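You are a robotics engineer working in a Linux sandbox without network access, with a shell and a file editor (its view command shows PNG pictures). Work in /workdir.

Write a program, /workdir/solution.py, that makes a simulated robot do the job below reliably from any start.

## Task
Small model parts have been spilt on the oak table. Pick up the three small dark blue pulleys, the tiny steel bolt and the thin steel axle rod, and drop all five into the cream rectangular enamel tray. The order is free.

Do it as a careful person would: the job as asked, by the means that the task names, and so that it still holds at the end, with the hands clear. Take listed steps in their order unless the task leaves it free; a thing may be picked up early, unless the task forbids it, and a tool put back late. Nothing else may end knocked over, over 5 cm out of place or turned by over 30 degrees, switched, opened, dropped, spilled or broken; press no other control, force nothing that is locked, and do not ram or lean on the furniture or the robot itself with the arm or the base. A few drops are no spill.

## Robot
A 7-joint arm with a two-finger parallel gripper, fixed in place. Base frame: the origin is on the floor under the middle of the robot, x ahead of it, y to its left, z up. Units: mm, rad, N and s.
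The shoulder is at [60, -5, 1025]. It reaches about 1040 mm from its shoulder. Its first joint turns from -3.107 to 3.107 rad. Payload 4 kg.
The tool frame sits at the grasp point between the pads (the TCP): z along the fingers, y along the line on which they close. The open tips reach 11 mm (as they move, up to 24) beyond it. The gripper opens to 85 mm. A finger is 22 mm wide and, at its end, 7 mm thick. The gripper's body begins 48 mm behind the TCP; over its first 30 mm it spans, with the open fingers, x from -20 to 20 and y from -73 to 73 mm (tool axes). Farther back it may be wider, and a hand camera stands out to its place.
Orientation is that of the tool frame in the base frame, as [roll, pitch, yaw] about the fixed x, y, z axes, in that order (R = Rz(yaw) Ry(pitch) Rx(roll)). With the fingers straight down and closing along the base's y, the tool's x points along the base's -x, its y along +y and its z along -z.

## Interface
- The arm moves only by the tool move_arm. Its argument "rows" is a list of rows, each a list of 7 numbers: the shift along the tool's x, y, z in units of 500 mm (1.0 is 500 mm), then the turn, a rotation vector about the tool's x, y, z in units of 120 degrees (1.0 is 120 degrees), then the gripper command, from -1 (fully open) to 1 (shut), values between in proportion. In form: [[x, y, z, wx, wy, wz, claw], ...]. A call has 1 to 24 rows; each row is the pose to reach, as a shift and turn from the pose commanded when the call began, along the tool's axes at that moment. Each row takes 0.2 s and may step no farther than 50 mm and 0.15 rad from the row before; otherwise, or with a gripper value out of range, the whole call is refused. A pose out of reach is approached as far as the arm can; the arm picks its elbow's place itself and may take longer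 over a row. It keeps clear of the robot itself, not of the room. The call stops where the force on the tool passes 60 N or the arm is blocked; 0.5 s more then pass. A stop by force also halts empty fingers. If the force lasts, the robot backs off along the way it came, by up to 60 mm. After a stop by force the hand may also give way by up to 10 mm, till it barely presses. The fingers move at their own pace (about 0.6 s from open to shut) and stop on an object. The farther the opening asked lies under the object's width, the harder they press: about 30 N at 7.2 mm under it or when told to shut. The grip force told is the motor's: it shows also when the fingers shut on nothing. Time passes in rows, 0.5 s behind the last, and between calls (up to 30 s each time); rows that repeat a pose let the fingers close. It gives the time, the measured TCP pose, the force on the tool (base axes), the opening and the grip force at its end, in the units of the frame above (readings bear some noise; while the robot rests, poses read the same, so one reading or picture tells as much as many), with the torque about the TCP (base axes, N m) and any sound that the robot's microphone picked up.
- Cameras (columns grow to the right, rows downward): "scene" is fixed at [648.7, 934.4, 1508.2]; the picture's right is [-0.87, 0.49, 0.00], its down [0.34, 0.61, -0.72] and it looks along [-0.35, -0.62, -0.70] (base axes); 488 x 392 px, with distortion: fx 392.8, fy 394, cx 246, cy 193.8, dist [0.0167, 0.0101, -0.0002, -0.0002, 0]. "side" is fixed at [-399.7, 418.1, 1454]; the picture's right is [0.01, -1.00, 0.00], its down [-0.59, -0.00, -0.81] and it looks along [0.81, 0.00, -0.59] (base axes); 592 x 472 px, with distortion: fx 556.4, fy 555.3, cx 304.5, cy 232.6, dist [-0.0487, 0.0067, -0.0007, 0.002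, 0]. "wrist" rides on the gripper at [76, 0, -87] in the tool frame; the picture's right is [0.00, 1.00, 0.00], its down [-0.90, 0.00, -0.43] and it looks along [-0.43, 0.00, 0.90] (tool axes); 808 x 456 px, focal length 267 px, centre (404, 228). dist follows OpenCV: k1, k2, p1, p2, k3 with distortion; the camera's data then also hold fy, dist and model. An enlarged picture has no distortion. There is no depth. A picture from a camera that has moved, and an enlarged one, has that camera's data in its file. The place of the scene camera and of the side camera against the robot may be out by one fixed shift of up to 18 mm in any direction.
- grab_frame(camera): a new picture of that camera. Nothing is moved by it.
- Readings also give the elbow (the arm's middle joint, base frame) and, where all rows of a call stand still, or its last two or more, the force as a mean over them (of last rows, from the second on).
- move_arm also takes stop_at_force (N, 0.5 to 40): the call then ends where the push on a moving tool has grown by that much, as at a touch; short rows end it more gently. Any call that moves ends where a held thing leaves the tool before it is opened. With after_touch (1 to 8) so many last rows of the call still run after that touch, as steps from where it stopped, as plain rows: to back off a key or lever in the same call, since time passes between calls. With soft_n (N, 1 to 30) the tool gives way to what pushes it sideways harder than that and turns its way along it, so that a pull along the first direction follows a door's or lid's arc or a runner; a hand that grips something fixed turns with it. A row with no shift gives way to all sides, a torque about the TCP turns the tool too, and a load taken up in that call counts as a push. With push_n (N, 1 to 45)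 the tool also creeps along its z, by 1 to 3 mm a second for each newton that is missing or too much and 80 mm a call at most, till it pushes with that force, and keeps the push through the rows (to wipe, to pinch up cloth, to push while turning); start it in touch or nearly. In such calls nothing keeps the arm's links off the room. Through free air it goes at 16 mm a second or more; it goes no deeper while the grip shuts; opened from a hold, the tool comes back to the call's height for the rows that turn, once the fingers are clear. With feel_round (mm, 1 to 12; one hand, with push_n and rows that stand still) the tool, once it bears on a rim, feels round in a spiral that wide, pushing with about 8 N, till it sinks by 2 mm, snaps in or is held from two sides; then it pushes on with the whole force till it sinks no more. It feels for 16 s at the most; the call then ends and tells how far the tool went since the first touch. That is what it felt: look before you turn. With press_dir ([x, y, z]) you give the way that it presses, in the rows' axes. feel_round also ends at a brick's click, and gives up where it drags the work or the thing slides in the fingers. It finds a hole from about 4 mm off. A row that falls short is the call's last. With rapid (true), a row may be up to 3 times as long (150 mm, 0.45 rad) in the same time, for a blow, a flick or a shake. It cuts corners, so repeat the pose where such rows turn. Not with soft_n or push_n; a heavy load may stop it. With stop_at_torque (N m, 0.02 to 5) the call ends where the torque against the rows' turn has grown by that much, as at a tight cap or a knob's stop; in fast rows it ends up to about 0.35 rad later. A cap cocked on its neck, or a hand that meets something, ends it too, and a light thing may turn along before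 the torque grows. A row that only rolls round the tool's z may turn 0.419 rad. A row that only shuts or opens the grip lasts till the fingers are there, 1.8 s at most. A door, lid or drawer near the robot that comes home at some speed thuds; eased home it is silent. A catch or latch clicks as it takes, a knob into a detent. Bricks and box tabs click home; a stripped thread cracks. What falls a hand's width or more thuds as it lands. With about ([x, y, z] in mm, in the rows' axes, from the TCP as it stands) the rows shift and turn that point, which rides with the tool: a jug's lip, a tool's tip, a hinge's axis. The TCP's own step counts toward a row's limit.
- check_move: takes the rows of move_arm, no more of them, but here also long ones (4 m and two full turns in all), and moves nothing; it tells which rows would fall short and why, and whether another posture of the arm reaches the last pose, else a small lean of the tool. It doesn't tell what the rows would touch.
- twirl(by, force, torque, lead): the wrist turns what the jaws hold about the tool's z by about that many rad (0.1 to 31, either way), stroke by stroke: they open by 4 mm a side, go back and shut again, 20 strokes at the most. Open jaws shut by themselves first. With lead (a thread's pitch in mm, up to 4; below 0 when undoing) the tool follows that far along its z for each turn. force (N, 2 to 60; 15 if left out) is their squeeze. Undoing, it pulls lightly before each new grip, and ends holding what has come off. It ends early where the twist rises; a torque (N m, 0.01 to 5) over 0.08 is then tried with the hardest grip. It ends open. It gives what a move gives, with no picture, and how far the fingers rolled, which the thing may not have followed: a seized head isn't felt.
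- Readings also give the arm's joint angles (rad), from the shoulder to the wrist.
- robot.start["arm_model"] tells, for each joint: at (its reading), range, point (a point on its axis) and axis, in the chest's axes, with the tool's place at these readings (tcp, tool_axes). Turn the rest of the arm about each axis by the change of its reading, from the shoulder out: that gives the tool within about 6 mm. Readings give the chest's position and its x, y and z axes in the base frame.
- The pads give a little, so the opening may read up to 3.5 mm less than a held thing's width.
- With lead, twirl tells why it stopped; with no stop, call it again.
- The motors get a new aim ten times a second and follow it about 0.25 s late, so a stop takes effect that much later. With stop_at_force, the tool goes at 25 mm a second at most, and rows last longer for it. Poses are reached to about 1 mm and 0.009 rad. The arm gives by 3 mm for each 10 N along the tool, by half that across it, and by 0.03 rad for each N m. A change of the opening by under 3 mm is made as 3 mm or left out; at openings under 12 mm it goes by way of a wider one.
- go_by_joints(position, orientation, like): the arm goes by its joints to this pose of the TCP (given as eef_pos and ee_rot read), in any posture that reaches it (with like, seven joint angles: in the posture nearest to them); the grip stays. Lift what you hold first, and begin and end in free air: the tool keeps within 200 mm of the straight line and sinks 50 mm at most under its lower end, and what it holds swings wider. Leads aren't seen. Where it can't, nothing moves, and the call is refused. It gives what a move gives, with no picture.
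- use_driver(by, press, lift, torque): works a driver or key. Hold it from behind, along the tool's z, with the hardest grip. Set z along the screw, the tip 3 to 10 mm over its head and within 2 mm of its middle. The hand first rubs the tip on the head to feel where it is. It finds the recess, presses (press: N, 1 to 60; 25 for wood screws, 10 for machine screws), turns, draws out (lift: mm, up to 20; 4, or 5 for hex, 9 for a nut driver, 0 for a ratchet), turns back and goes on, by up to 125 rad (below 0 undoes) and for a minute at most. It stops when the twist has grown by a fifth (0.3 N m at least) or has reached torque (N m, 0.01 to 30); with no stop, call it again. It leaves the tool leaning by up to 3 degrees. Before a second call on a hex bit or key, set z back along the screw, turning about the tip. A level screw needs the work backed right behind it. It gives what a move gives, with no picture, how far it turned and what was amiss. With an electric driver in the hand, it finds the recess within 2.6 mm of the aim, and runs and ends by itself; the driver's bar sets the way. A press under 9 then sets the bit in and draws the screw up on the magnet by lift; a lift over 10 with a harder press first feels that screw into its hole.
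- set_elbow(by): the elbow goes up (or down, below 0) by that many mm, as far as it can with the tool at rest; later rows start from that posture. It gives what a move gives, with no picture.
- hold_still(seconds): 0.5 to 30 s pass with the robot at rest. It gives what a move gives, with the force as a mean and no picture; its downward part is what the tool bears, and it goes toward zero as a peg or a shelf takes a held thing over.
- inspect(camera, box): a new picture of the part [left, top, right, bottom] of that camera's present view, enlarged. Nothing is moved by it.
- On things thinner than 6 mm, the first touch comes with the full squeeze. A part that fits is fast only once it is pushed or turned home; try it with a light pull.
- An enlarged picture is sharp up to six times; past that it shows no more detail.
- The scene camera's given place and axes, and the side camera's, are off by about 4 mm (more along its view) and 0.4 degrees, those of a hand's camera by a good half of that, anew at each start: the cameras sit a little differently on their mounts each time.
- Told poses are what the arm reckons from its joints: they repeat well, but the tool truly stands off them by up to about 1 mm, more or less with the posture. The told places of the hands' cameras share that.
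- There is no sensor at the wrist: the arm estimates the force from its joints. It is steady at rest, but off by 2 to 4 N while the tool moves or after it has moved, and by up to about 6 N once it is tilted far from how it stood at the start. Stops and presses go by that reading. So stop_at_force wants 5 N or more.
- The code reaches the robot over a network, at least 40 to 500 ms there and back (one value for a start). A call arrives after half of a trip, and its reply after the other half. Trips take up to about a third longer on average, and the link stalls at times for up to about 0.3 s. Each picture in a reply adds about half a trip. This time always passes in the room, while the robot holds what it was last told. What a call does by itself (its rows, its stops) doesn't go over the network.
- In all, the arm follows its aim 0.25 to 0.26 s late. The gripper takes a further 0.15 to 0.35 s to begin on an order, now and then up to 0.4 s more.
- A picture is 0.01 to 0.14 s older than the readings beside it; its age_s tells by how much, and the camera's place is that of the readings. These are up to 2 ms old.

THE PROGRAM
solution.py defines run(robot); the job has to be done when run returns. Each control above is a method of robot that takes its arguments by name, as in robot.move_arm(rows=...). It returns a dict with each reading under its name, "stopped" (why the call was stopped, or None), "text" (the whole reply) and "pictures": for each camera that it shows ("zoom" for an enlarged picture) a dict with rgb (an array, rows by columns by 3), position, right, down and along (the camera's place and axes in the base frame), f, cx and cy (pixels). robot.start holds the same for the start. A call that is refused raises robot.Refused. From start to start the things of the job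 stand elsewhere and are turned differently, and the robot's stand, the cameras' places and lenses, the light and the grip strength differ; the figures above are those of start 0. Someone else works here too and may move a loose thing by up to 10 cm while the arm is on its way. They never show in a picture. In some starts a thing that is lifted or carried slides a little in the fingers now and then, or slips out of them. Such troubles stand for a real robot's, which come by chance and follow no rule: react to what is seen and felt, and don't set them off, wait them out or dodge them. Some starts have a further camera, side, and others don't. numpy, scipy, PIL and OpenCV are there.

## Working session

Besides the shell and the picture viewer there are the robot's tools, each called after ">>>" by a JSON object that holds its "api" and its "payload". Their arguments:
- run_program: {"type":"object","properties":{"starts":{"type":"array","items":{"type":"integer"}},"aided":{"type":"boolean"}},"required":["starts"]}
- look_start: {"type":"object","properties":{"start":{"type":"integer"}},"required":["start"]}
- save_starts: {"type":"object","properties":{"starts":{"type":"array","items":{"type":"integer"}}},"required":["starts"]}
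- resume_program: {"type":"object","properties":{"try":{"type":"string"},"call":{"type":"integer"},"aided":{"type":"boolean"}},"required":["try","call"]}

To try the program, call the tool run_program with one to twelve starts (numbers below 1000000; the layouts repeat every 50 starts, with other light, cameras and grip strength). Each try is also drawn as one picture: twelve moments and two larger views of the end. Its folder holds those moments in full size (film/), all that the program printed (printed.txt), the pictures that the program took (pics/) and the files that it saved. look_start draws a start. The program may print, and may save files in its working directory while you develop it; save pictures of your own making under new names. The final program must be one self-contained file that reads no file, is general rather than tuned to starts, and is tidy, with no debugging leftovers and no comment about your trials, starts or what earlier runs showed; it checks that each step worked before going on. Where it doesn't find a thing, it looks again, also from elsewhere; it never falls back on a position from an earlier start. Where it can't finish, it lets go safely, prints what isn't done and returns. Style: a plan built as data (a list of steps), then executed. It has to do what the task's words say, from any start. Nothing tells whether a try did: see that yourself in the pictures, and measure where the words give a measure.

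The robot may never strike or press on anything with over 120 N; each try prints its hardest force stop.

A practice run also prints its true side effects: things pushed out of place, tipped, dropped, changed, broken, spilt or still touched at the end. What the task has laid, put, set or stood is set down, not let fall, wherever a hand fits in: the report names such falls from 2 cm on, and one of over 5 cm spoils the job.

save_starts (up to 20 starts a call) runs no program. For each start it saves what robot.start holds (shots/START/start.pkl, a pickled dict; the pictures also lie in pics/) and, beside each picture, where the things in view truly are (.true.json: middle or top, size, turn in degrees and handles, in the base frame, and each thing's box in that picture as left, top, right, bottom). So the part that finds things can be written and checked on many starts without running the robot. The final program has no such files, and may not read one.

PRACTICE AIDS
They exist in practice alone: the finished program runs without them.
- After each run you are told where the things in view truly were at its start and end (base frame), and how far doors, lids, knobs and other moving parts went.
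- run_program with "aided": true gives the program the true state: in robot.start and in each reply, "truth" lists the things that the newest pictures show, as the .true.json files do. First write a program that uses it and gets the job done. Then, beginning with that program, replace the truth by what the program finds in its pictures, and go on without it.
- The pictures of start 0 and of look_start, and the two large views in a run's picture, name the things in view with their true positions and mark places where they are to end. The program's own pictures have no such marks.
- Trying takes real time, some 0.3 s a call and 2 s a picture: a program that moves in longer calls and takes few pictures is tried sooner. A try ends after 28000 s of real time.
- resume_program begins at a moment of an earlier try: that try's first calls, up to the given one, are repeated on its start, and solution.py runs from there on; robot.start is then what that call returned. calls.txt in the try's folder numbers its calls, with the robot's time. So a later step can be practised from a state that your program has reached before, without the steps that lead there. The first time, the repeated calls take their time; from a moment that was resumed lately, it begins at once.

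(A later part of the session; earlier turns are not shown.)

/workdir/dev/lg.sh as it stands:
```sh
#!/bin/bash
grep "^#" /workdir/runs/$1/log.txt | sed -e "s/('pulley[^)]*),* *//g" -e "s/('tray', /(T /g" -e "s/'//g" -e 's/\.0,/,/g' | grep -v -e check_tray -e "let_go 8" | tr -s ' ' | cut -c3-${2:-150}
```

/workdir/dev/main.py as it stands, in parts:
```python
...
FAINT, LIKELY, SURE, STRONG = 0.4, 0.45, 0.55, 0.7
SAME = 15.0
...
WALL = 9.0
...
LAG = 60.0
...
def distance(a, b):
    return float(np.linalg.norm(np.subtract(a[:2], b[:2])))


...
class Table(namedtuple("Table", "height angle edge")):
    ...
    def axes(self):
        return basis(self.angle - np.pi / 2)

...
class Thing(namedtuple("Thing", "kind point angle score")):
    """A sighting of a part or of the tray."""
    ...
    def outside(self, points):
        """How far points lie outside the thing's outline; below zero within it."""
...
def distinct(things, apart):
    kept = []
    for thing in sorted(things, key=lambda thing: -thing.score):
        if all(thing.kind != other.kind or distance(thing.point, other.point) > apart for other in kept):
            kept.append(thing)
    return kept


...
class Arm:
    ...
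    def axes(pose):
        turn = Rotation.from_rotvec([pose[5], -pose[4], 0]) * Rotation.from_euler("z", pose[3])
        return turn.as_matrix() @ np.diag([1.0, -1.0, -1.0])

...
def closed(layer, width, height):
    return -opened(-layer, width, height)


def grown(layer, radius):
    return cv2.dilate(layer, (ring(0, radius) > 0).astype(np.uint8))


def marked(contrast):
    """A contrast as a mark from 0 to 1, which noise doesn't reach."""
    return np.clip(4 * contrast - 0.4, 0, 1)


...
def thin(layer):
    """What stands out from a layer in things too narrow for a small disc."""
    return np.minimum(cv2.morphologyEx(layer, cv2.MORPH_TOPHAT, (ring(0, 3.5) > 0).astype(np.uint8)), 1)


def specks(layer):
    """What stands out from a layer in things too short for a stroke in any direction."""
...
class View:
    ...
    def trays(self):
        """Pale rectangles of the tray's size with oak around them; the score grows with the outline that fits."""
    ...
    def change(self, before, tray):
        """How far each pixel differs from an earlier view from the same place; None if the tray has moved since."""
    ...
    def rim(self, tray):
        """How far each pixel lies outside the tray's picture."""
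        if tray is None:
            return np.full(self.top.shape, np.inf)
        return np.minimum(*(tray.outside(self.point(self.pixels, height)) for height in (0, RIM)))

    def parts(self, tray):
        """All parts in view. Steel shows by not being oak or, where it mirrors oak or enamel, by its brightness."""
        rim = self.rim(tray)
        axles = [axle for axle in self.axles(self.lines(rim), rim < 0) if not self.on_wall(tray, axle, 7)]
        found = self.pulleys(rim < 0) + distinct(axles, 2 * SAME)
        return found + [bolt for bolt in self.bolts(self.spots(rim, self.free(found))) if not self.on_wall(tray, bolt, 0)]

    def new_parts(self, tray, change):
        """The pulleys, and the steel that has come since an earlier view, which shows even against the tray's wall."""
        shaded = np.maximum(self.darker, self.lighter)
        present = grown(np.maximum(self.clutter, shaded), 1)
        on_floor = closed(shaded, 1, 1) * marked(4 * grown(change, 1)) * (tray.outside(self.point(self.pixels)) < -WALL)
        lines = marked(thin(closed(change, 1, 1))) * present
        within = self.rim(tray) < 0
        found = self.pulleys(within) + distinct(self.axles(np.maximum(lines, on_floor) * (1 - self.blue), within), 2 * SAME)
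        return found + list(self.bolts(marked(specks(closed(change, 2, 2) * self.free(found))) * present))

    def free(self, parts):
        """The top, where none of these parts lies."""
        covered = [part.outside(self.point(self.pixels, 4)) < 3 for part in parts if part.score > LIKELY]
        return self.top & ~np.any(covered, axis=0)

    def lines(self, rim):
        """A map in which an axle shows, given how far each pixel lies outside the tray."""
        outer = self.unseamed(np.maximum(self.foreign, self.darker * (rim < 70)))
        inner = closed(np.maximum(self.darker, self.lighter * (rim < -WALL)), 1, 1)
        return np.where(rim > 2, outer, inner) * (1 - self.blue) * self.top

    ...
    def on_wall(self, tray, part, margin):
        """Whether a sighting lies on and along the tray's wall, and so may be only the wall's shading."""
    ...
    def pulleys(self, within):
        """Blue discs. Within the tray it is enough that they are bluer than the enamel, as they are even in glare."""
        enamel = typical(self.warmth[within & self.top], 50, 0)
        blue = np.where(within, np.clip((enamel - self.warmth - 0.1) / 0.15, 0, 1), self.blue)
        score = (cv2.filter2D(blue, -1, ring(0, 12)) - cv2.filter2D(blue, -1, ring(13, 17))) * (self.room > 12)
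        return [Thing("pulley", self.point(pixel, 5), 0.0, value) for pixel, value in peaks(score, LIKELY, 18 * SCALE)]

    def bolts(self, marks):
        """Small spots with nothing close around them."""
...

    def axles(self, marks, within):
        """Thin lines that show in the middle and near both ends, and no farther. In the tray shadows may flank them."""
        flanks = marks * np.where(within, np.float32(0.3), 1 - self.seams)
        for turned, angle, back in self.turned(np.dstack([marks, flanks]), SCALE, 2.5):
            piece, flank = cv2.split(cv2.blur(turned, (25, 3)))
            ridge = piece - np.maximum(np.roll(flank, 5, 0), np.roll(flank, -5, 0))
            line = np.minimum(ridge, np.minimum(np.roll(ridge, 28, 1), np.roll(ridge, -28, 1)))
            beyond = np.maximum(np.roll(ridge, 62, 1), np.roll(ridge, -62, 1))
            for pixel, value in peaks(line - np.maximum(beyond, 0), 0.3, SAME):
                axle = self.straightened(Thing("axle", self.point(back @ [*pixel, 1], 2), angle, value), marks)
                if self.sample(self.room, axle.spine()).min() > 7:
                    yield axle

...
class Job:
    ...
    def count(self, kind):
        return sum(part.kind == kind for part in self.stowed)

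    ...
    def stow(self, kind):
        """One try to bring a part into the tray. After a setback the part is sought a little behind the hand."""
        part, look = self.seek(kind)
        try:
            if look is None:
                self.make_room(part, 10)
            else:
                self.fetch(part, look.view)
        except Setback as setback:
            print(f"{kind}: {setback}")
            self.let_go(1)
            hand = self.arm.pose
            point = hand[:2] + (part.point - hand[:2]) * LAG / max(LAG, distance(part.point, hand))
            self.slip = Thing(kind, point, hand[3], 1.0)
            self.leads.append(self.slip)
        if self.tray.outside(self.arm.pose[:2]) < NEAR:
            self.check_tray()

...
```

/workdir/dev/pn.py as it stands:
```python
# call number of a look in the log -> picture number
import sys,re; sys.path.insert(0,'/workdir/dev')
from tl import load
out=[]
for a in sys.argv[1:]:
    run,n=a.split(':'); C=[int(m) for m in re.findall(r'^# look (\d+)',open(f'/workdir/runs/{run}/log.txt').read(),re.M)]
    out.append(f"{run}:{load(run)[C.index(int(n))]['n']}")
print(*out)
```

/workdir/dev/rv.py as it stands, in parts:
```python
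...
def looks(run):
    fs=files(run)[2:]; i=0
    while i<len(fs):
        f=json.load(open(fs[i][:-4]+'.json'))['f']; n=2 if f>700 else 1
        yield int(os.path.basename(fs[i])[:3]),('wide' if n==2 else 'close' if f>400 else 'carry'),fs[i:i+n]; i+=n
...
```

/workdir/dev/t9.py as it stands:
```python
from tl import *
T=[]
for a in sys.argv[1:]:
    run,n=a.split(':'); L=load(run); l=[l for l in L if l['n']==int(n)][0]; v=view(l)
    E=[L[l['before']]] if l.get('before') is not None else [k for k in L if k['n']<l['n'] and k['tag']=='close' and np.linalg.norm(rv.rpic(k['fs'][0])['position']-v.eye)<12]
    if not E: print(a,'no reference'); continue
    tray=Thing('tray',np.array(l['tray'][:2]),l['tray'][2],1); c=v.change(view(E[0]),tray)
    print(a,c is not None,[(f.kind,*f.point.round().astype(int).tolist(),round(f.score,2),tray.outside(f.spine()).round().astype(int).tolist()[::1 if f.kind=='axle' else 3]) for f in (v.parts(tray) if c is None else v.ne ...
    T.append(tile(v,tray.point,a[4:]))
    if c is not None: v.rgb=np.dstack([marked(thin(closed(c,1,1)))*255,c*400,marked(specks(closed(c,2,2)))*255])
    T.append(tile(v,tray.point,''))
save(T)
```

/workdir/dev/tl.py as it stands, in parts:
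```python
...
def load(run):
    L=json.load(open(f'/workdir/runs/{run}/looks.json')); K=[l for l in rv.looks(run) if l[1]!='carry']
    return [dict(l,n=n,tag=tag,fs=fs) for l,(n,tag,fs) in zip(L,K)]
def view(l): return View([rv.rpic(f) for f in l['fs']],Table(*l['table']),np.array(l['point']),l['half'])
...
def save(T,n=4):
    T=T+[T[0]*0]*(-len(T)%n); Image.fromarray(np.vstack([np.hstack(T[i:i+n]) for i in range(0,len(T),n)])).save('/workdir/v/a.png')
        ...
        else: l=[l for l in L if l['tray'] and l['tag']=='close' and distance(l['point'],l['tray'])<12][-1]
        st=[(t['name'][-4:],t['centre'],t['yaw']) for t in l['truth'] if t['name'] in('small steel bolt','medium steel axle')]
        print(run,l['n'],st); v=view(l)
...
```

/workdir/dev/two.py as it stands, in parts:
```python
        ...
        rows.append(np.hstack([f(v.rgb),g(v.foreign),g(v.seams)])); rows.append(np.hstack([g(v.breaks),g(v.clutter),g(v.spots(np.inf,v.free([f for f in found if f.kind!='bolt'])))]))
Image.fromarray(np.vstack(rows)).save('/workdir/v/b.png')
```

```bash
cd /workdir; dev/lg.sh 023_start111 | sed -n '7,34p'; grep -A4 "^# tip_in\|^# make_room" runs/023_start111/log.txt | cut -c1-130 | head -24; python3 - <<'E'
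import json
for run in ('023_start111','023_start112'):
  last=None
  for r in json.load(open(f'runs/{run}/looks.json')):
    c=[(t['name'][-4:],t['centre'],t['yaw']) for t in r['truth'] if t['name'][-4:] in('axle','tray','bolt')]
    if c and c!=last: print(run,c); last=c
E
```

```text
pick [axle, [657, 54.32], -1.14, 0.89] [[647.02, 76.15], -1.14, 0, -24]
let_go 1
look 30 [657. 54.] 235 [] 
look 33 [657. 54.] 450 [(axle, 707, 136, 0.89), (bolt, 652, 234, 0.97)] 
look 35 [707. 136.] 235 [(axle, 710, 137, 0.9), (bolt, 670, 154, 0.35)] 
pick [axle, [709.86, 137.27], -1.15, 0.9] [[709.86, 137.27], -1.15, 0, 0]
deliver axle [[709.86, 137.27], -1.15, 0, 0]
let_go 1
look 47 [486. 369.] 330 [] cmp
look 49 [527. 326.] 235 [(T 487, 371, 0.6)] 
look 52 [527. 326.] 450 [(T 485, 368, 1.12), (bolt, 650, 234, 0.98)] 
make_room [axle, [526.61, 325.59], -0.76, 1.0] 10
let_go 1
look 59 [486. 369.] 330 [(T 482, 372, 1.11), ] 
look 61 [485. 368.] 330 [(T 482, 372, 1.09), ] 
look 63 [527. 326.] 235 [(T 483, 371, 0.85), ] 
look 66 [527. 326.] 450 [(T 482, 371, 1.13), (bolt, 649, 234, 0.97)] 
look 68 [547. 299.] 235 [(T 485, 371, 0.44), (axle, 549, 301, 0.41)] 
make_room [axle, [526.61, 325.59], 0.82, 1.0] 10
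let_go 1
look 75 [485. 368.] 330 [(T 480, 373, 1.11), ] 
look 77 [482. 371.] 330 [(T 480, 373, 1.11), (axle, 544, 302, 0.38)] 
look 79 [527. 326.] 235 [(T 481, 373, 0.84), ] 
look 82 [527. 326.] 450 [(T 479, 373, 1.13), (bolt, 649, 234, 0.98)] 
look 84 [544. 302.] 235 [(T 484, 374, 0.44), (axle, 546, 304, 0.37)] 
make_room [axle, [526.61, 325.59], 0.81, 1.0] 10
let_go 1
look 91 [482. 371.] 330 [(T 476, 377, 1.11), (axle, 548, 298, 0.37)] 
# make_room ['axle', [526.61, 325.59], -0.76, 1.0] 10
53 t116.3 rows 6 claw 1.00  [554.9 301.9 902.7] gap 0.0 f [ 0.8 -1.8  0.5] 
54 t121.7 rows 24 claw 1.00 F [554.  302.2 807.5] gap 0.0 f [ 1.2 -1.  -0.2] 
55 t123.2 rows 2 claw 1.00 F [555.3 302.8 807. ] gap 0.0 f [-0.2 -1.7 -0.5] stopped in row 2: the force on the tool changed by as 
# let_go 1
--
# make_room ['axle', [526.61, 325.59], 0.82, 1.0] 10
69 t148.4 rows 13 claw 1.00  [552.6 304.9 904.2] gap 0.0 f [ 1.  -0.6  0.4] 
70 t153.8 rows 24 claw 1.00 F [552.1 305.6 810.7] gap 0.0 f [ 0.7 -2.5 -1. ] 
71 t155.4 rows 3 claw 1.00 F [552.6 305.5 807.3] gap 0.0 f [ 0.2 -1.7  1.4] stopped in row 3: the force on the tool changed by as 
# let_go 1
--
# make_room ['axle', [526.61, 325.59], 0.81, 1.0] 10
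85 t182.7 rows 13 claw 1.00  [551.  306.6 904.3] gap 0.0 f [-2.3 -1.2  0.3] 
86 t188.1 rows 24 claw 1.00 F [550.7 307.  811.3] gap 0.0 f [-0.9 -0.9  0.5] 
87 t189.7 rows 3 claw 1.00 F [552.3 307.2 806.4] gap 0.0 f [ 0.5 -1.3  1.7] stopped in row 3: the force on the tool changed by as 
# let_go 1
--
# make_room ['axle', [526.61, 325.59], 0.81, 1.0] 10
101 t215.0 rows 13 claw 1.00  [546.3 310.7 903.5] gap 0.0 f [-0.4 -0.2  0. ] 
102 t220.4 rows 24 claw 1.00 F [546.4 310.3 807.4] gap 0.0 f [-0.2 -2.7 -1.3] 
103 t221.8 rows 2 claw 1.00 F [547.4 311.5 806.8] gap 0.0 f [-0.1 -3.2  0.8] stopped in row 2: the force on the tool changed by as
# let_go 1
--
023_start111 [('tray', [487.0, 367.0, 772.0], -42.0), ('axle', [656.0, 51.0, 762.0], -155.0)]
023_start111 [('tray', [487.0, 367.0, 772.0], -42.0), ('axle', [656.0, 51.0, 762.0], -155.0), ('bolt', [653.0, 232.0, 764.0], -127.0)]
023_start111 [('tray', [487.0, 367.0, 772.0], -42.0), ('axle', [656.0, 51.0, 762.0], -155.0)]
023_start111 [('tray', [487.0, 367.0, 772.0], -42.0), ('axle', [709.0, 134.0, 762.0], -155.0)]
023_start111 [('tray', [487.0, 367.0, 772.0], -42.0), ('bolt', [653.0, 232.0, 764.0], -127.0), ('axle', [709.0, 134.0, 762.0], -155.0)]
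023_start111 [('tray', [487.0, 367.0, 772.0], -42.0), ('axle', [709.0, 134.0, 762.0], -155.0)]
023_start111 [('tray', [487.0, 367.0, 772.0], -42.0), ('axle', [557.0, 299.0, 778.0], -66.0)]
023_start111 [('tray', [487.0, 367.0, 772.0], -42.0), ('bolt', [653.0, 232.0, 764.0], -127.0), ('axle', [557.0, 299.0, 778.0], -66.0)]
023_start111 [('tray', [485.0, 369.0, 772.0], -42.0), ('axle', [554.0, 301.0, 778.0], -98.0)]
023_start111 [('tray', [485.0, 369.0, 772.0], -42.0), ('bolt', [653.0, 232.0, 764.0], -127.0), ('axle', [554.0, 301.0, 778.0], -98.0)]
023_start111 [('tray', [485.0, 369.0, 772.0], -42.0), ('axle', [554.0, 301.0, 778.0], -98.0)]
023_start111 [('tray', [483.0, 372.0, 772.0], -42.0), ('axle', [551.0, 304.0, 779.0], -109.0)]
023_start111 [('tray', [483.0, 372.0, 772.0], -42.0), ('bolt', [653.0, 232.0, 764.0], -127.0), ('axle', [551.0, 304.0, 779.0], -109.0)]
023_start111 [('tray', [483.0, 372.0, 772.0], -42.0), ('axle', [551.0, 304.0, 779.0], -109.0)]
023_start111 [('tray', [479.0, 375.0, 772.0], -42.0), ('axle', [548.0, 308.0, 779.0], -111.0)]
023_start111 [('tray', [479.0, 375.0, 772.0], -42.0), ('bolt', [653.0, 232.0, 764.0], -127.0), ('axle', [548.0, 308.0, 779.0], -111.0)]
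023_start111 [('tray', [479.0, 375.0, 772.0], -42.0), ('axle', [548.0, 308.0, 779.0], -111.0)]
023_start111 [('tray', [475.0, 379.0, 772.0], -43.0), ('axle', [543.0, 312.0, 779.0], -121.0)]
023_start111 [('tray', [475.0, 379.0, 772.0], -43.0), ('bolt', [653.0, 232.0, 764.0], -127.0), ('axle', [543.0, 312.0, 779.0], -121.0)]
023_start111 [('tray', [475.0, 379.0, 772.0], -43.0), ('axle', [543.0, 312.0, 779.0], -121.0)]
023_start111 [('tray', [471.0, 383.0, 772.0], -42.0), ('axle', [539.0, 316.0, 779.0], -127.0)]
023_start111 [('tray', [471.0, 383.0, 772.0], -42.0), ('bolt', [653.0, 232.0, 764.0], -127.0), ('axle', [539.0, 316.0, 779.0], -127.0)]
023_start111 [('tray', [471.0, 383.0, 772.0], -42.0), ('bolt', [508.0, 354.0, 767.0], -106.0), ('axle', [539.0, 315.0, 779.0], -128.0)]
023_start111 [('tray', [471.0, 383.0, 772.0], -42.0), ('axle', [539.0, 315.0, 779.0], -128.0)]
023_start111 [('tray', [471.0, 383.0, 772.0], -42.0), ('bolt', [508.0, 354.0, 767.0], -106.0), ('axle', [539.0, 315.0, 779.0], -128.0)]
023_start111 [('tray', [471.0, 383.0, 772.0], -42.0), ('axle', [539.0, 315.0, 779.0], -128.0)]
023_start111 [('tray', [471.0, 383.0, 772.0], -42.0), ('bolt', [508.0, 354.0, 767.0], -106.0), ('axle', [539.0, 315.0, 779.0], -128.0)]
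023_start111 [('tray', [471.0, 383.0, 772.0], -42.0), ('bolt', [508.0, 354.0, 767.0], -106.0), ('axle', [458.0, 363.0, 766.0], -137.0)]
023_start112 [('tray', [390.0, 328.0, 772.0], -45.0), ('bolt', [668.0, 208.0, 764.0], 46.0), ('axle', [591.0, 175.0, 762.0], 9.0)]
023_start112 [('tray', [390.0, 328.0, 772.0], -45.0), ('bolt', [668.0, 208.0, 764.0], 46.0), ('axle', [427.0, 311.0, 766.0], 91.0)]
023_start112 [('tray', [390.0, 328.0, 772.0], -45.0), ('bolt', [500.0, 276.0, 763.0], -132.0), ('axle', [427.0, 311.0, 766.0], 91.0)]
023_start112 [('tray', [390.0, 328.0, 772.0], -45.0), ('bolt', [352.0, 359.0, 767.0], 67.0), ('axle', [427.0, 311.0, 766.0], 91.0)]
023_start112 [('tray', [390.0, 328.0, 772.0], -45.0), ('bolt', [351.0, 360.0, 767.0], 58.0), ('axle', [427.0, 311.0, 766.0], 91.0)]
```

```bash
cd /workdir; python3 dev/t9.py $(python3 dev/pn.py 023_start111:47); cp v/a.png v/c.png; python3 dev/tl.py $(python3 dev/pn.py 023_start111:49 023_start111:52 023_start111:68 023_start111:77 023_start111:84 023_start111:91); python3 -c "
from PIL import Image; import numpy as np
a=np.array(Image.open('v/a.png')); c=np.array(Image.open('v/c.png')); a[390:,780:]=c[:,:780]; Image.fromarray(a).save('v/a.png')"
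```

```text
023_start111:63 True [] | truth [[557.0, 299.0, 778.0]]
023_start111 65 [('axle', [557.0, 299.0, 778.0], -66.0)]
023_start111 68 [('bolt', [653.0, 232.0, 764.0], -127.0), ('axle', [557.0, 299.0, 778.0], -66.0)]
023_start111 88 [('axle', [554.0, 301.0, 778.0], -98.0)]
023_start111 99 [('axle', [551.0, 304.0, 779.0], -109.0)]
023_start111 108 [('axle', [551.0, 304.0, 779.0], -109.0)]
023_start111 116 [('axle', [548.0, 308.0, 779.0], -111.0)]
```

View /workdir/v/a.png

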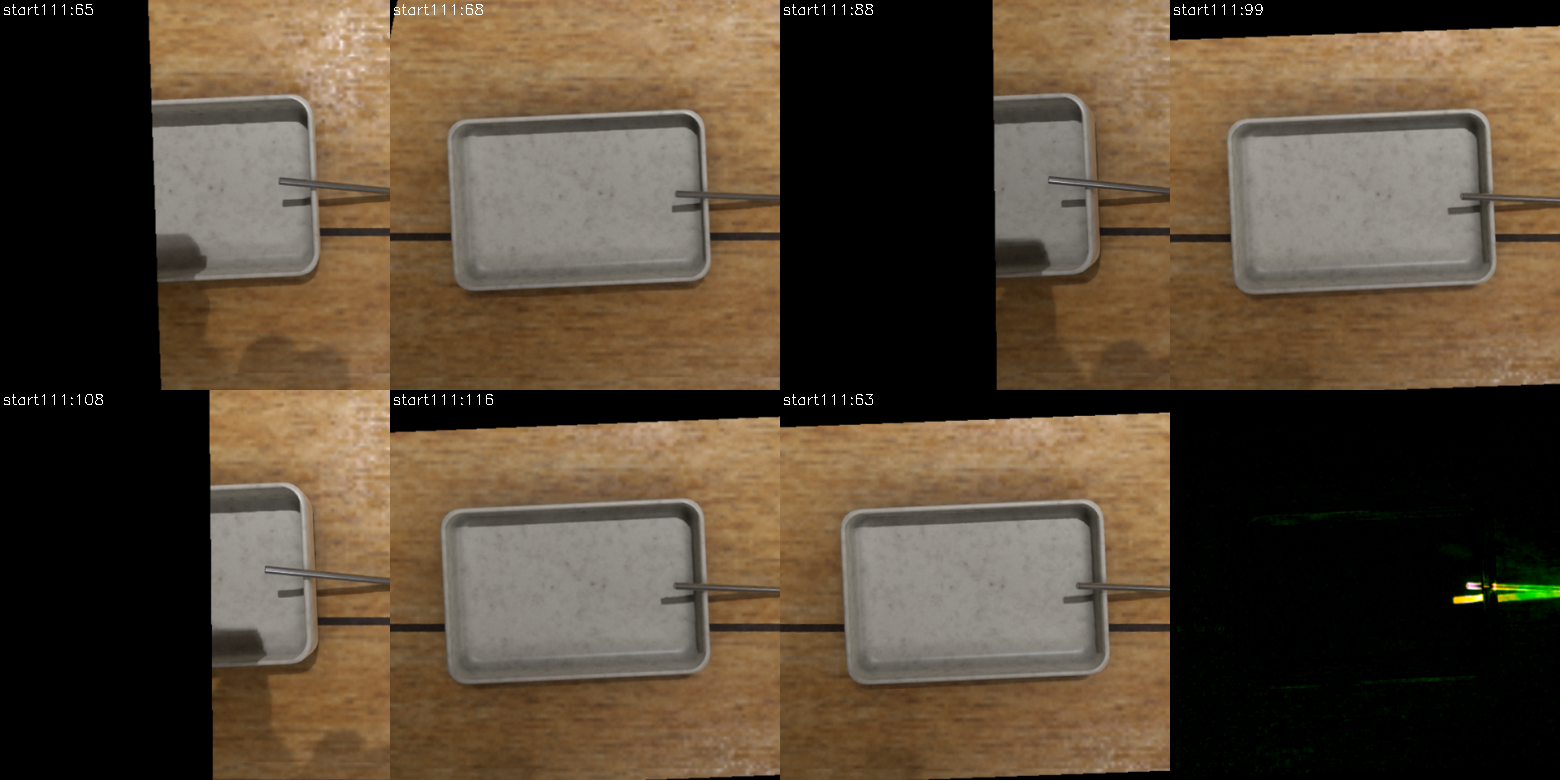

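```bash
cd /workdir; python3 - <<'E'
s=open('dev/main.py').read()
def rep(a,b,n=1):
    global s
    assert s.count(a)==n,(s.count(a),a)
    s=s.replace(a,b)
rep("""        axles = [axle for axle in self.axles(self.lines(rim), rim < 0) if not self.on_wall(tray, axle, 7)]
""","""        axles = [axle for axle in self.axles(self.lines(rim), rim > 0) if not self.on_wall(tray, axle, 7)]
""")
rep("""        within = self.rim(tray) < 0
        found = self.pulleys(within) + distinct(self.axles(np.maximum(lines, on_floor) * (1 - self.blue), within), 2 * SAME)
""","""        axles = self.axles(np.maximum(lines, on_floor) * (1 - self.blue), False)
        found = self.pulleys(self.rim(tray) < 0) + distinct(axles, 2 * SAME)
""")
rep("""    def axles(self, marks, within):
        \"\"\"Thin lines that show in the middle and near both ends, and no farther. In the tray shadows may flank them.\"\"\"
        flanks = marks * np.where(within, np.float32(0.3), 1 - self.seams)
""","""    def axles(self, marks, strict):
        \"\"\"Thin lines that show in the middle and near both ends, and no farther.

        A shadow may run beside them; another thing may not, in the strict parts of the map.
        \"\"\"
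        flanks = np.maximum(0.3 * marks, np.minimum(marks, self.clutter) * strict) * (1 - self.seams)
""")
rep("""            hand = self.arm.pose
            point = hand[:2] + (part.point - hand[:2]) * LAG / max(LAG, distance(part.point, hand))
            self.slip = Thing(kind, point, hand[3], 1.0)
            self.leads.append(self.slip)
""","""            hand = self.arm.pose
            point = hand[:2] + (part.point - hand[:2]) * LAG / max(LAG, distance(part.point, hand))
            self.leads.append(Thing(kind, point, hand[3], 1.0))
            self.slip = None if look is None else self.leads[-1]
""")
open('dev/main.py','w').write(s)
E
time python3 dev/t11.py 023_start111 021_start6 022_start11 022_start66 019_start58;  python3 dev/t10.py 019 021 022 023
```

```text
128
axle false in 12 | 58(22_111:266) 52(22_111:113) 51(22_111:266) 47(22_112:233) 46 45 44 44 40 40 37 36
axle false out 5 | 44(22_111:266) 44(22_111:236) 40(22_111:113) 40(22_111:248) 36
axle in  40 | 32(19_58:115) 33(19_58:159) 35(19_58:177) 36(19_58:136) 37 37 37 38 63 66 70 71 71 71 73 73 75 83 83 84
axle near  2 | 90(22_66:55) 91(22_66:58)
axle rim  12 | 0(23_111:68) 0(23_111:82) 0(23_111:85) 0(23_111:102) 0 0 0 0 0 0 0 0
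axle rim in 9 | 49(22_112:171) 51(22_112:133) 56(22_112:68) 58(22_112:149) 60 65 71 77 84
axle rim loose 40 | 31(23_111:189) 37(23_111:153) 37(23_111:97) 38(23_111:77) 38 41 41 42 43 43 45 46 50 52 52 54 54 54 55 56
bolt false out 37 | 64(21_62:142) 55(22_111:44) 53(21_60:57) 51(22_111:100) 50 50 50 47 46 45 44 44 43 42 42 42 41 41 41 41
bolt in  50 | 0(22_112:133) 0(22_112:171) 36(22_112:209) 36(22_112:191) 36 37 41 54 56 58 61 65 65 66 66 67 68 68 69 70
bolt near  9 | 59(19_58:98) 68(19_58:191) 75(19_58:193) 80(19_58:180) 81 82 83 83 85
bolt out  13 | 80(21_60:57) 89(21_60:103) 95(21_61:67) 95(21_60:120) 96 97 97 97 97 97 97 97 97
pulley in  96 | 55(22_111:266) 56(22_111:277) 57(22_111:269) 66(22_111:234) 71 71 72 72 73 73 75 75 77 81 82 82 83 83 83 83
pulley near  7 | 84(22_112:171) 85(22_112:191) 85(22_112:149) 88(22_112:151) 88 91 92
pulley out  46 | 75(23_111:63) 76(23_111:77) 76(22_111:44) 78(19_58:118) 78 79 79 80 80 80 80 80 81 81 81 81 81 84 84 84
axle false loose 1 | 41(22_112:209)
axle in in 29 | 51(23_113:119) 57(22_65:65) 59(19_58:80) 65(19_56:132) 65(19_53:104) 68 69 69 69 71 74 75 78 81 82 85 86 89 90 91 93 93
axle out loose 10 | 41(22_63:43) 65(19_56:63) 73(21_58:67) 76(22_66:55) 79(19_53:71) 81 81 83 84 85
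axle out none 1 | 0(19_57:44)
axle rim in 2 | 51(19_52:447) 77(22_112:209)
axle rim loose 8 | 38(21_61:44) 47(22_66:43) 48(22_112:43) 51(21_62:43) 58(23_114:43) 58 64 64
bolt false in 7 | 44(21_62:43) 42(23_64:45) 41(22_64:185) 41(22_64:45) 39(19_58:70) 37 36
bolt false loose 1 | 37(21_62:43)
bolt in in 24 | 52(23_64:111) 83(21_62:124) 83(22_112:133) 85(21_53:134) 86(22_65:103) 90 91 94 94 94 94 95 95 95 97 97 99 99 99 99 99 99
bolt in none 1 | 0(19_52:447)
bolt out loose 16 | 68(19_51:141) 73(19_51:158) 75(19_58:191) 76(21_51:112) 83(19_58:106) 87 90 92 92 93 93 94 94 97 99 99
real	2m0.639s
user	3m50.208s
sys	0m4.931s
```

```bash
cd /workdir; cat > dev/three.py <<'E'
from tl import *
rows=[]
for a in sys.argv[1:]:
    run,n=a.split(':'); L=load(run); l=[l for l in L if l['n']==int(n)][0]; v=view(l); tr=v.trays()
    tray=tr[0] if tr and tr[0].score>LIKELY else Thing('tray',np.array(l['tray'][:2]),l['tray'][2],1)
    p=np.array([t['centre'][:2] for t in l['truth'] if t['name']=='medium steel axle'][0]); px=((p-v.origin)@v.axes.T*4)
    f=lambda a: cv2.getRectSubPix(a.clip(0,255).astype(np.uint8),(300,160),(float(px[0]),float(px[1])))
    g=lambda a: f(np.dstack([a*255]*3)); M=v.lines(v.rim(tray))
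    c=None if l.get('before') is None else v.change(view(L[l['before']]),tray)
    rows.append(np.hstack([f(v.rgb),g(v.foreign),g(v.clutter),g(M),g(M*0 if c is None else c*1.5)]))
    print(a,[(x.point.round().tolist(),round(x.score,2)) for x in v.parts(tray) if x.kind=='axle'])
Image.fromarray(np.vstack(rows)).save('/workdir/v/b.png')
E
python3 dev/three.py 023_start111:63 023_start111:65 023_start111:68 023_start111:88 023_start111:153 021_start61:44
```

```text
023_start111:63 [([550.0, 297.0], 0.38)]
023_start111:65 []
023_start111:68 []
023_start111:88 [([549.0, 300.0], 0.45)]
023_start111:153 [([531.0, 314.0], 0.37)]
021_start61:44 [([502.0, 332.0], 0.5)]
```

View /workdir/v/b.png

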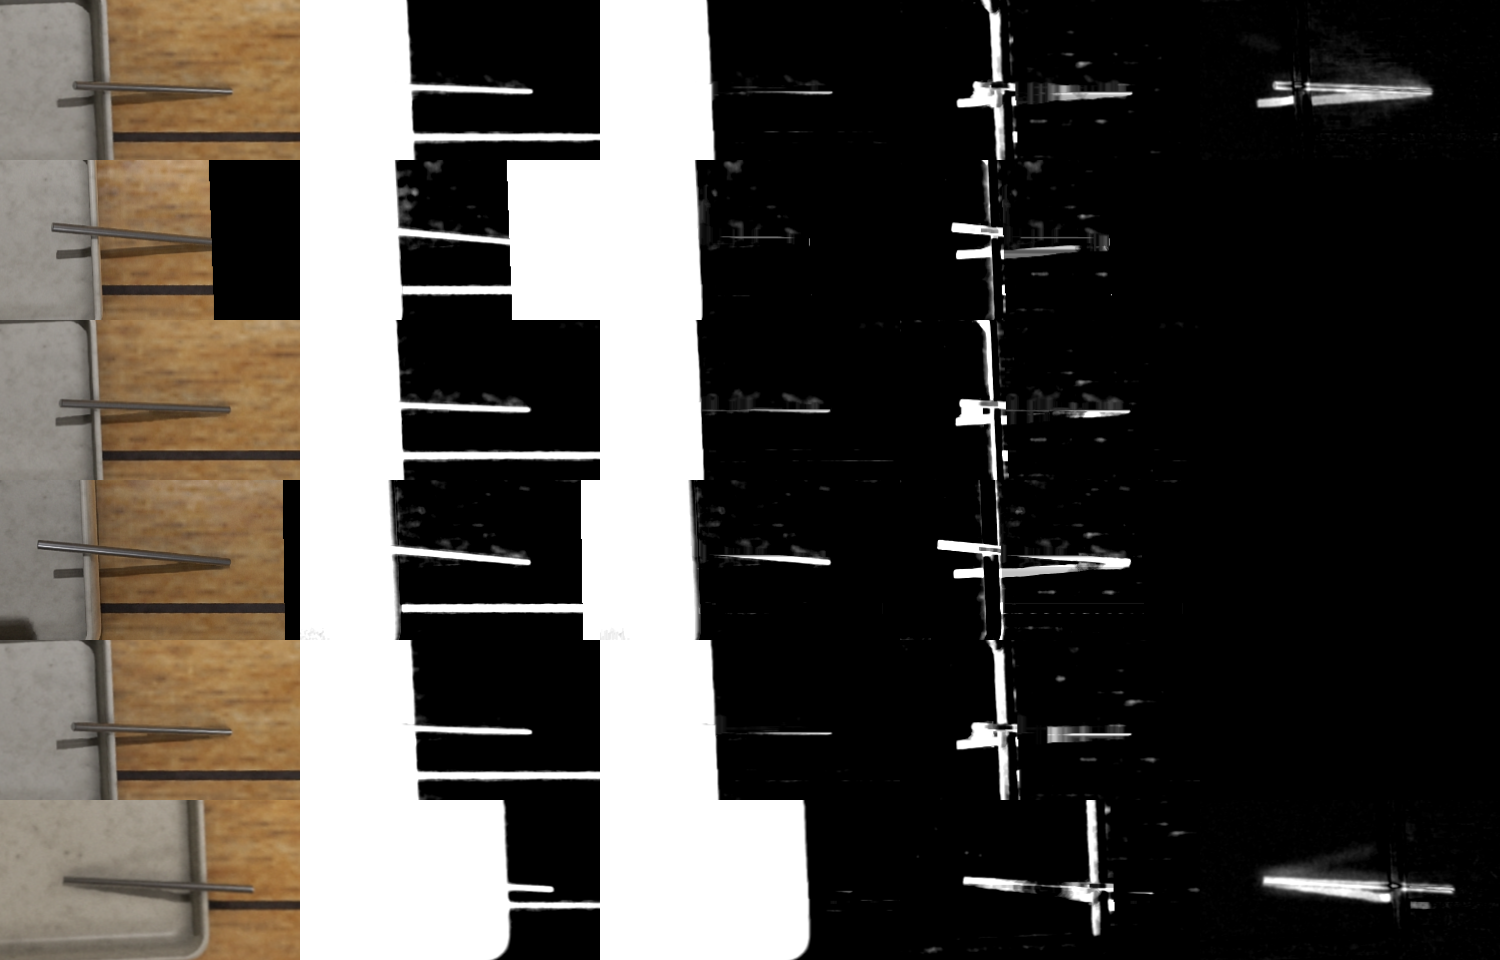

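```bash
cd /workdir; python3 - <<'E'
s=open('dev/main.py').read()
a=s.index("    def new_parts(self"); b=s.index("    def free(self, parts)")
s=s[:a]+'''    def new_parts(self, tray, change):
        """The pulleys, and the steel that has come since an earlier view, which shows even against the tray's wall."""
        rim, shaded = self.rim(tray), np.maximum(self.darker, self.lighter)
        floor = tray.outside(self.point(self.pixels)) < -WALL
        present = grown(np.maximum(self.foreign, shaded), 1)
        steel = np.where(floor, closed(shaded, 1, 1), self.foreign * (rim > 2)) * marked(4 * grown(change, 1))
        lines = np.maximum(steel, marked(thin(closed(change, 1, 1))) * present) * (1 - self.blue)
        found = self.pulleys(rim < 0) + distinct(self.axles(lines, rim > 2), 2 * SAME)
        return found + list(self.bolts(marked(specks(closed(change, 2, 2) * self.free(found))) * present))

'''+s[b:]
open('dev/main.py','w').write(s)
E
python3 dev/t10.py 019 021 022 023;  python3 dev/t9.py 023_start111:63 023_start113:119 023_start64:111 021_start61:44
```

```text
axle false loose 1 | 41(22_112:209)
axle in in 29 | 51(23_113:119) 57(22_65:65) 59(19_58:80) 65(19_56:132) 65(19_53:104) 68 69 69 69 71 74 75 78 81 82 85 86 89 90 91 93 93
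axle out loose 10 | 33(22_63:43) 55(19_53:43) 65(19_56:63) 75(19_53:71) 81(19_56:89) 84 90 91 93 95
axle out none 1 | 0(19_57:44)
axle rim in 2 | 51(19_52:447) 77(22_112:209)
axle rim loose 8 | 38(21_61:44) 48(22_112:43) 49(22_66:43) 51(21_62:43) 58(23_114:43) 58 64 65
bolt false in 7 | 44(21_62:43) 44(19_58:70) 41(22_64:185) 41(22_64:45) 40(23_64:45) 37 37
bolt false loose 1 | 37(21_62:43)
bolt in in 24 | 52(23_64:111) 83(21_62:124) 83(22_112:133) 85(21_53:134) 86(22_65:103) 90 91 94 94 94 94 95 95 95 97 97 99 99 99 99 99 99
bolt in none 1 | 0(19_52:447)
bolt out loose 16 | 68(19_51:141) 73(19_51:158) 75(19_58:191) 76(21_51:112) 83(19_58:106) 87 90 92 92 93 93 94 94 97 99 99
023_start111:63 True [('axle', 551, 299, 0.55, [-21, 22, 65])] | truth [[557.0, 299.0, 778.0]]
023_start113:119 True [('axle', 376, 442, 0.51, [-6, -9, -11])] | truth [[315.0, 471.0, 768.0], [378.0, 440.0, 766.0]]
023_start64:111 True [('bolt', 523, 280, 0.53, [-39])] | truth [[522.0, 280.0, 768.0], [574.0, 240.0, 766.0]]
021_start61:44 True [('axle', 503, 331, 0.39, [-41, -34, 5])] | truth [[515.0, 323.0, 780.0]]
```

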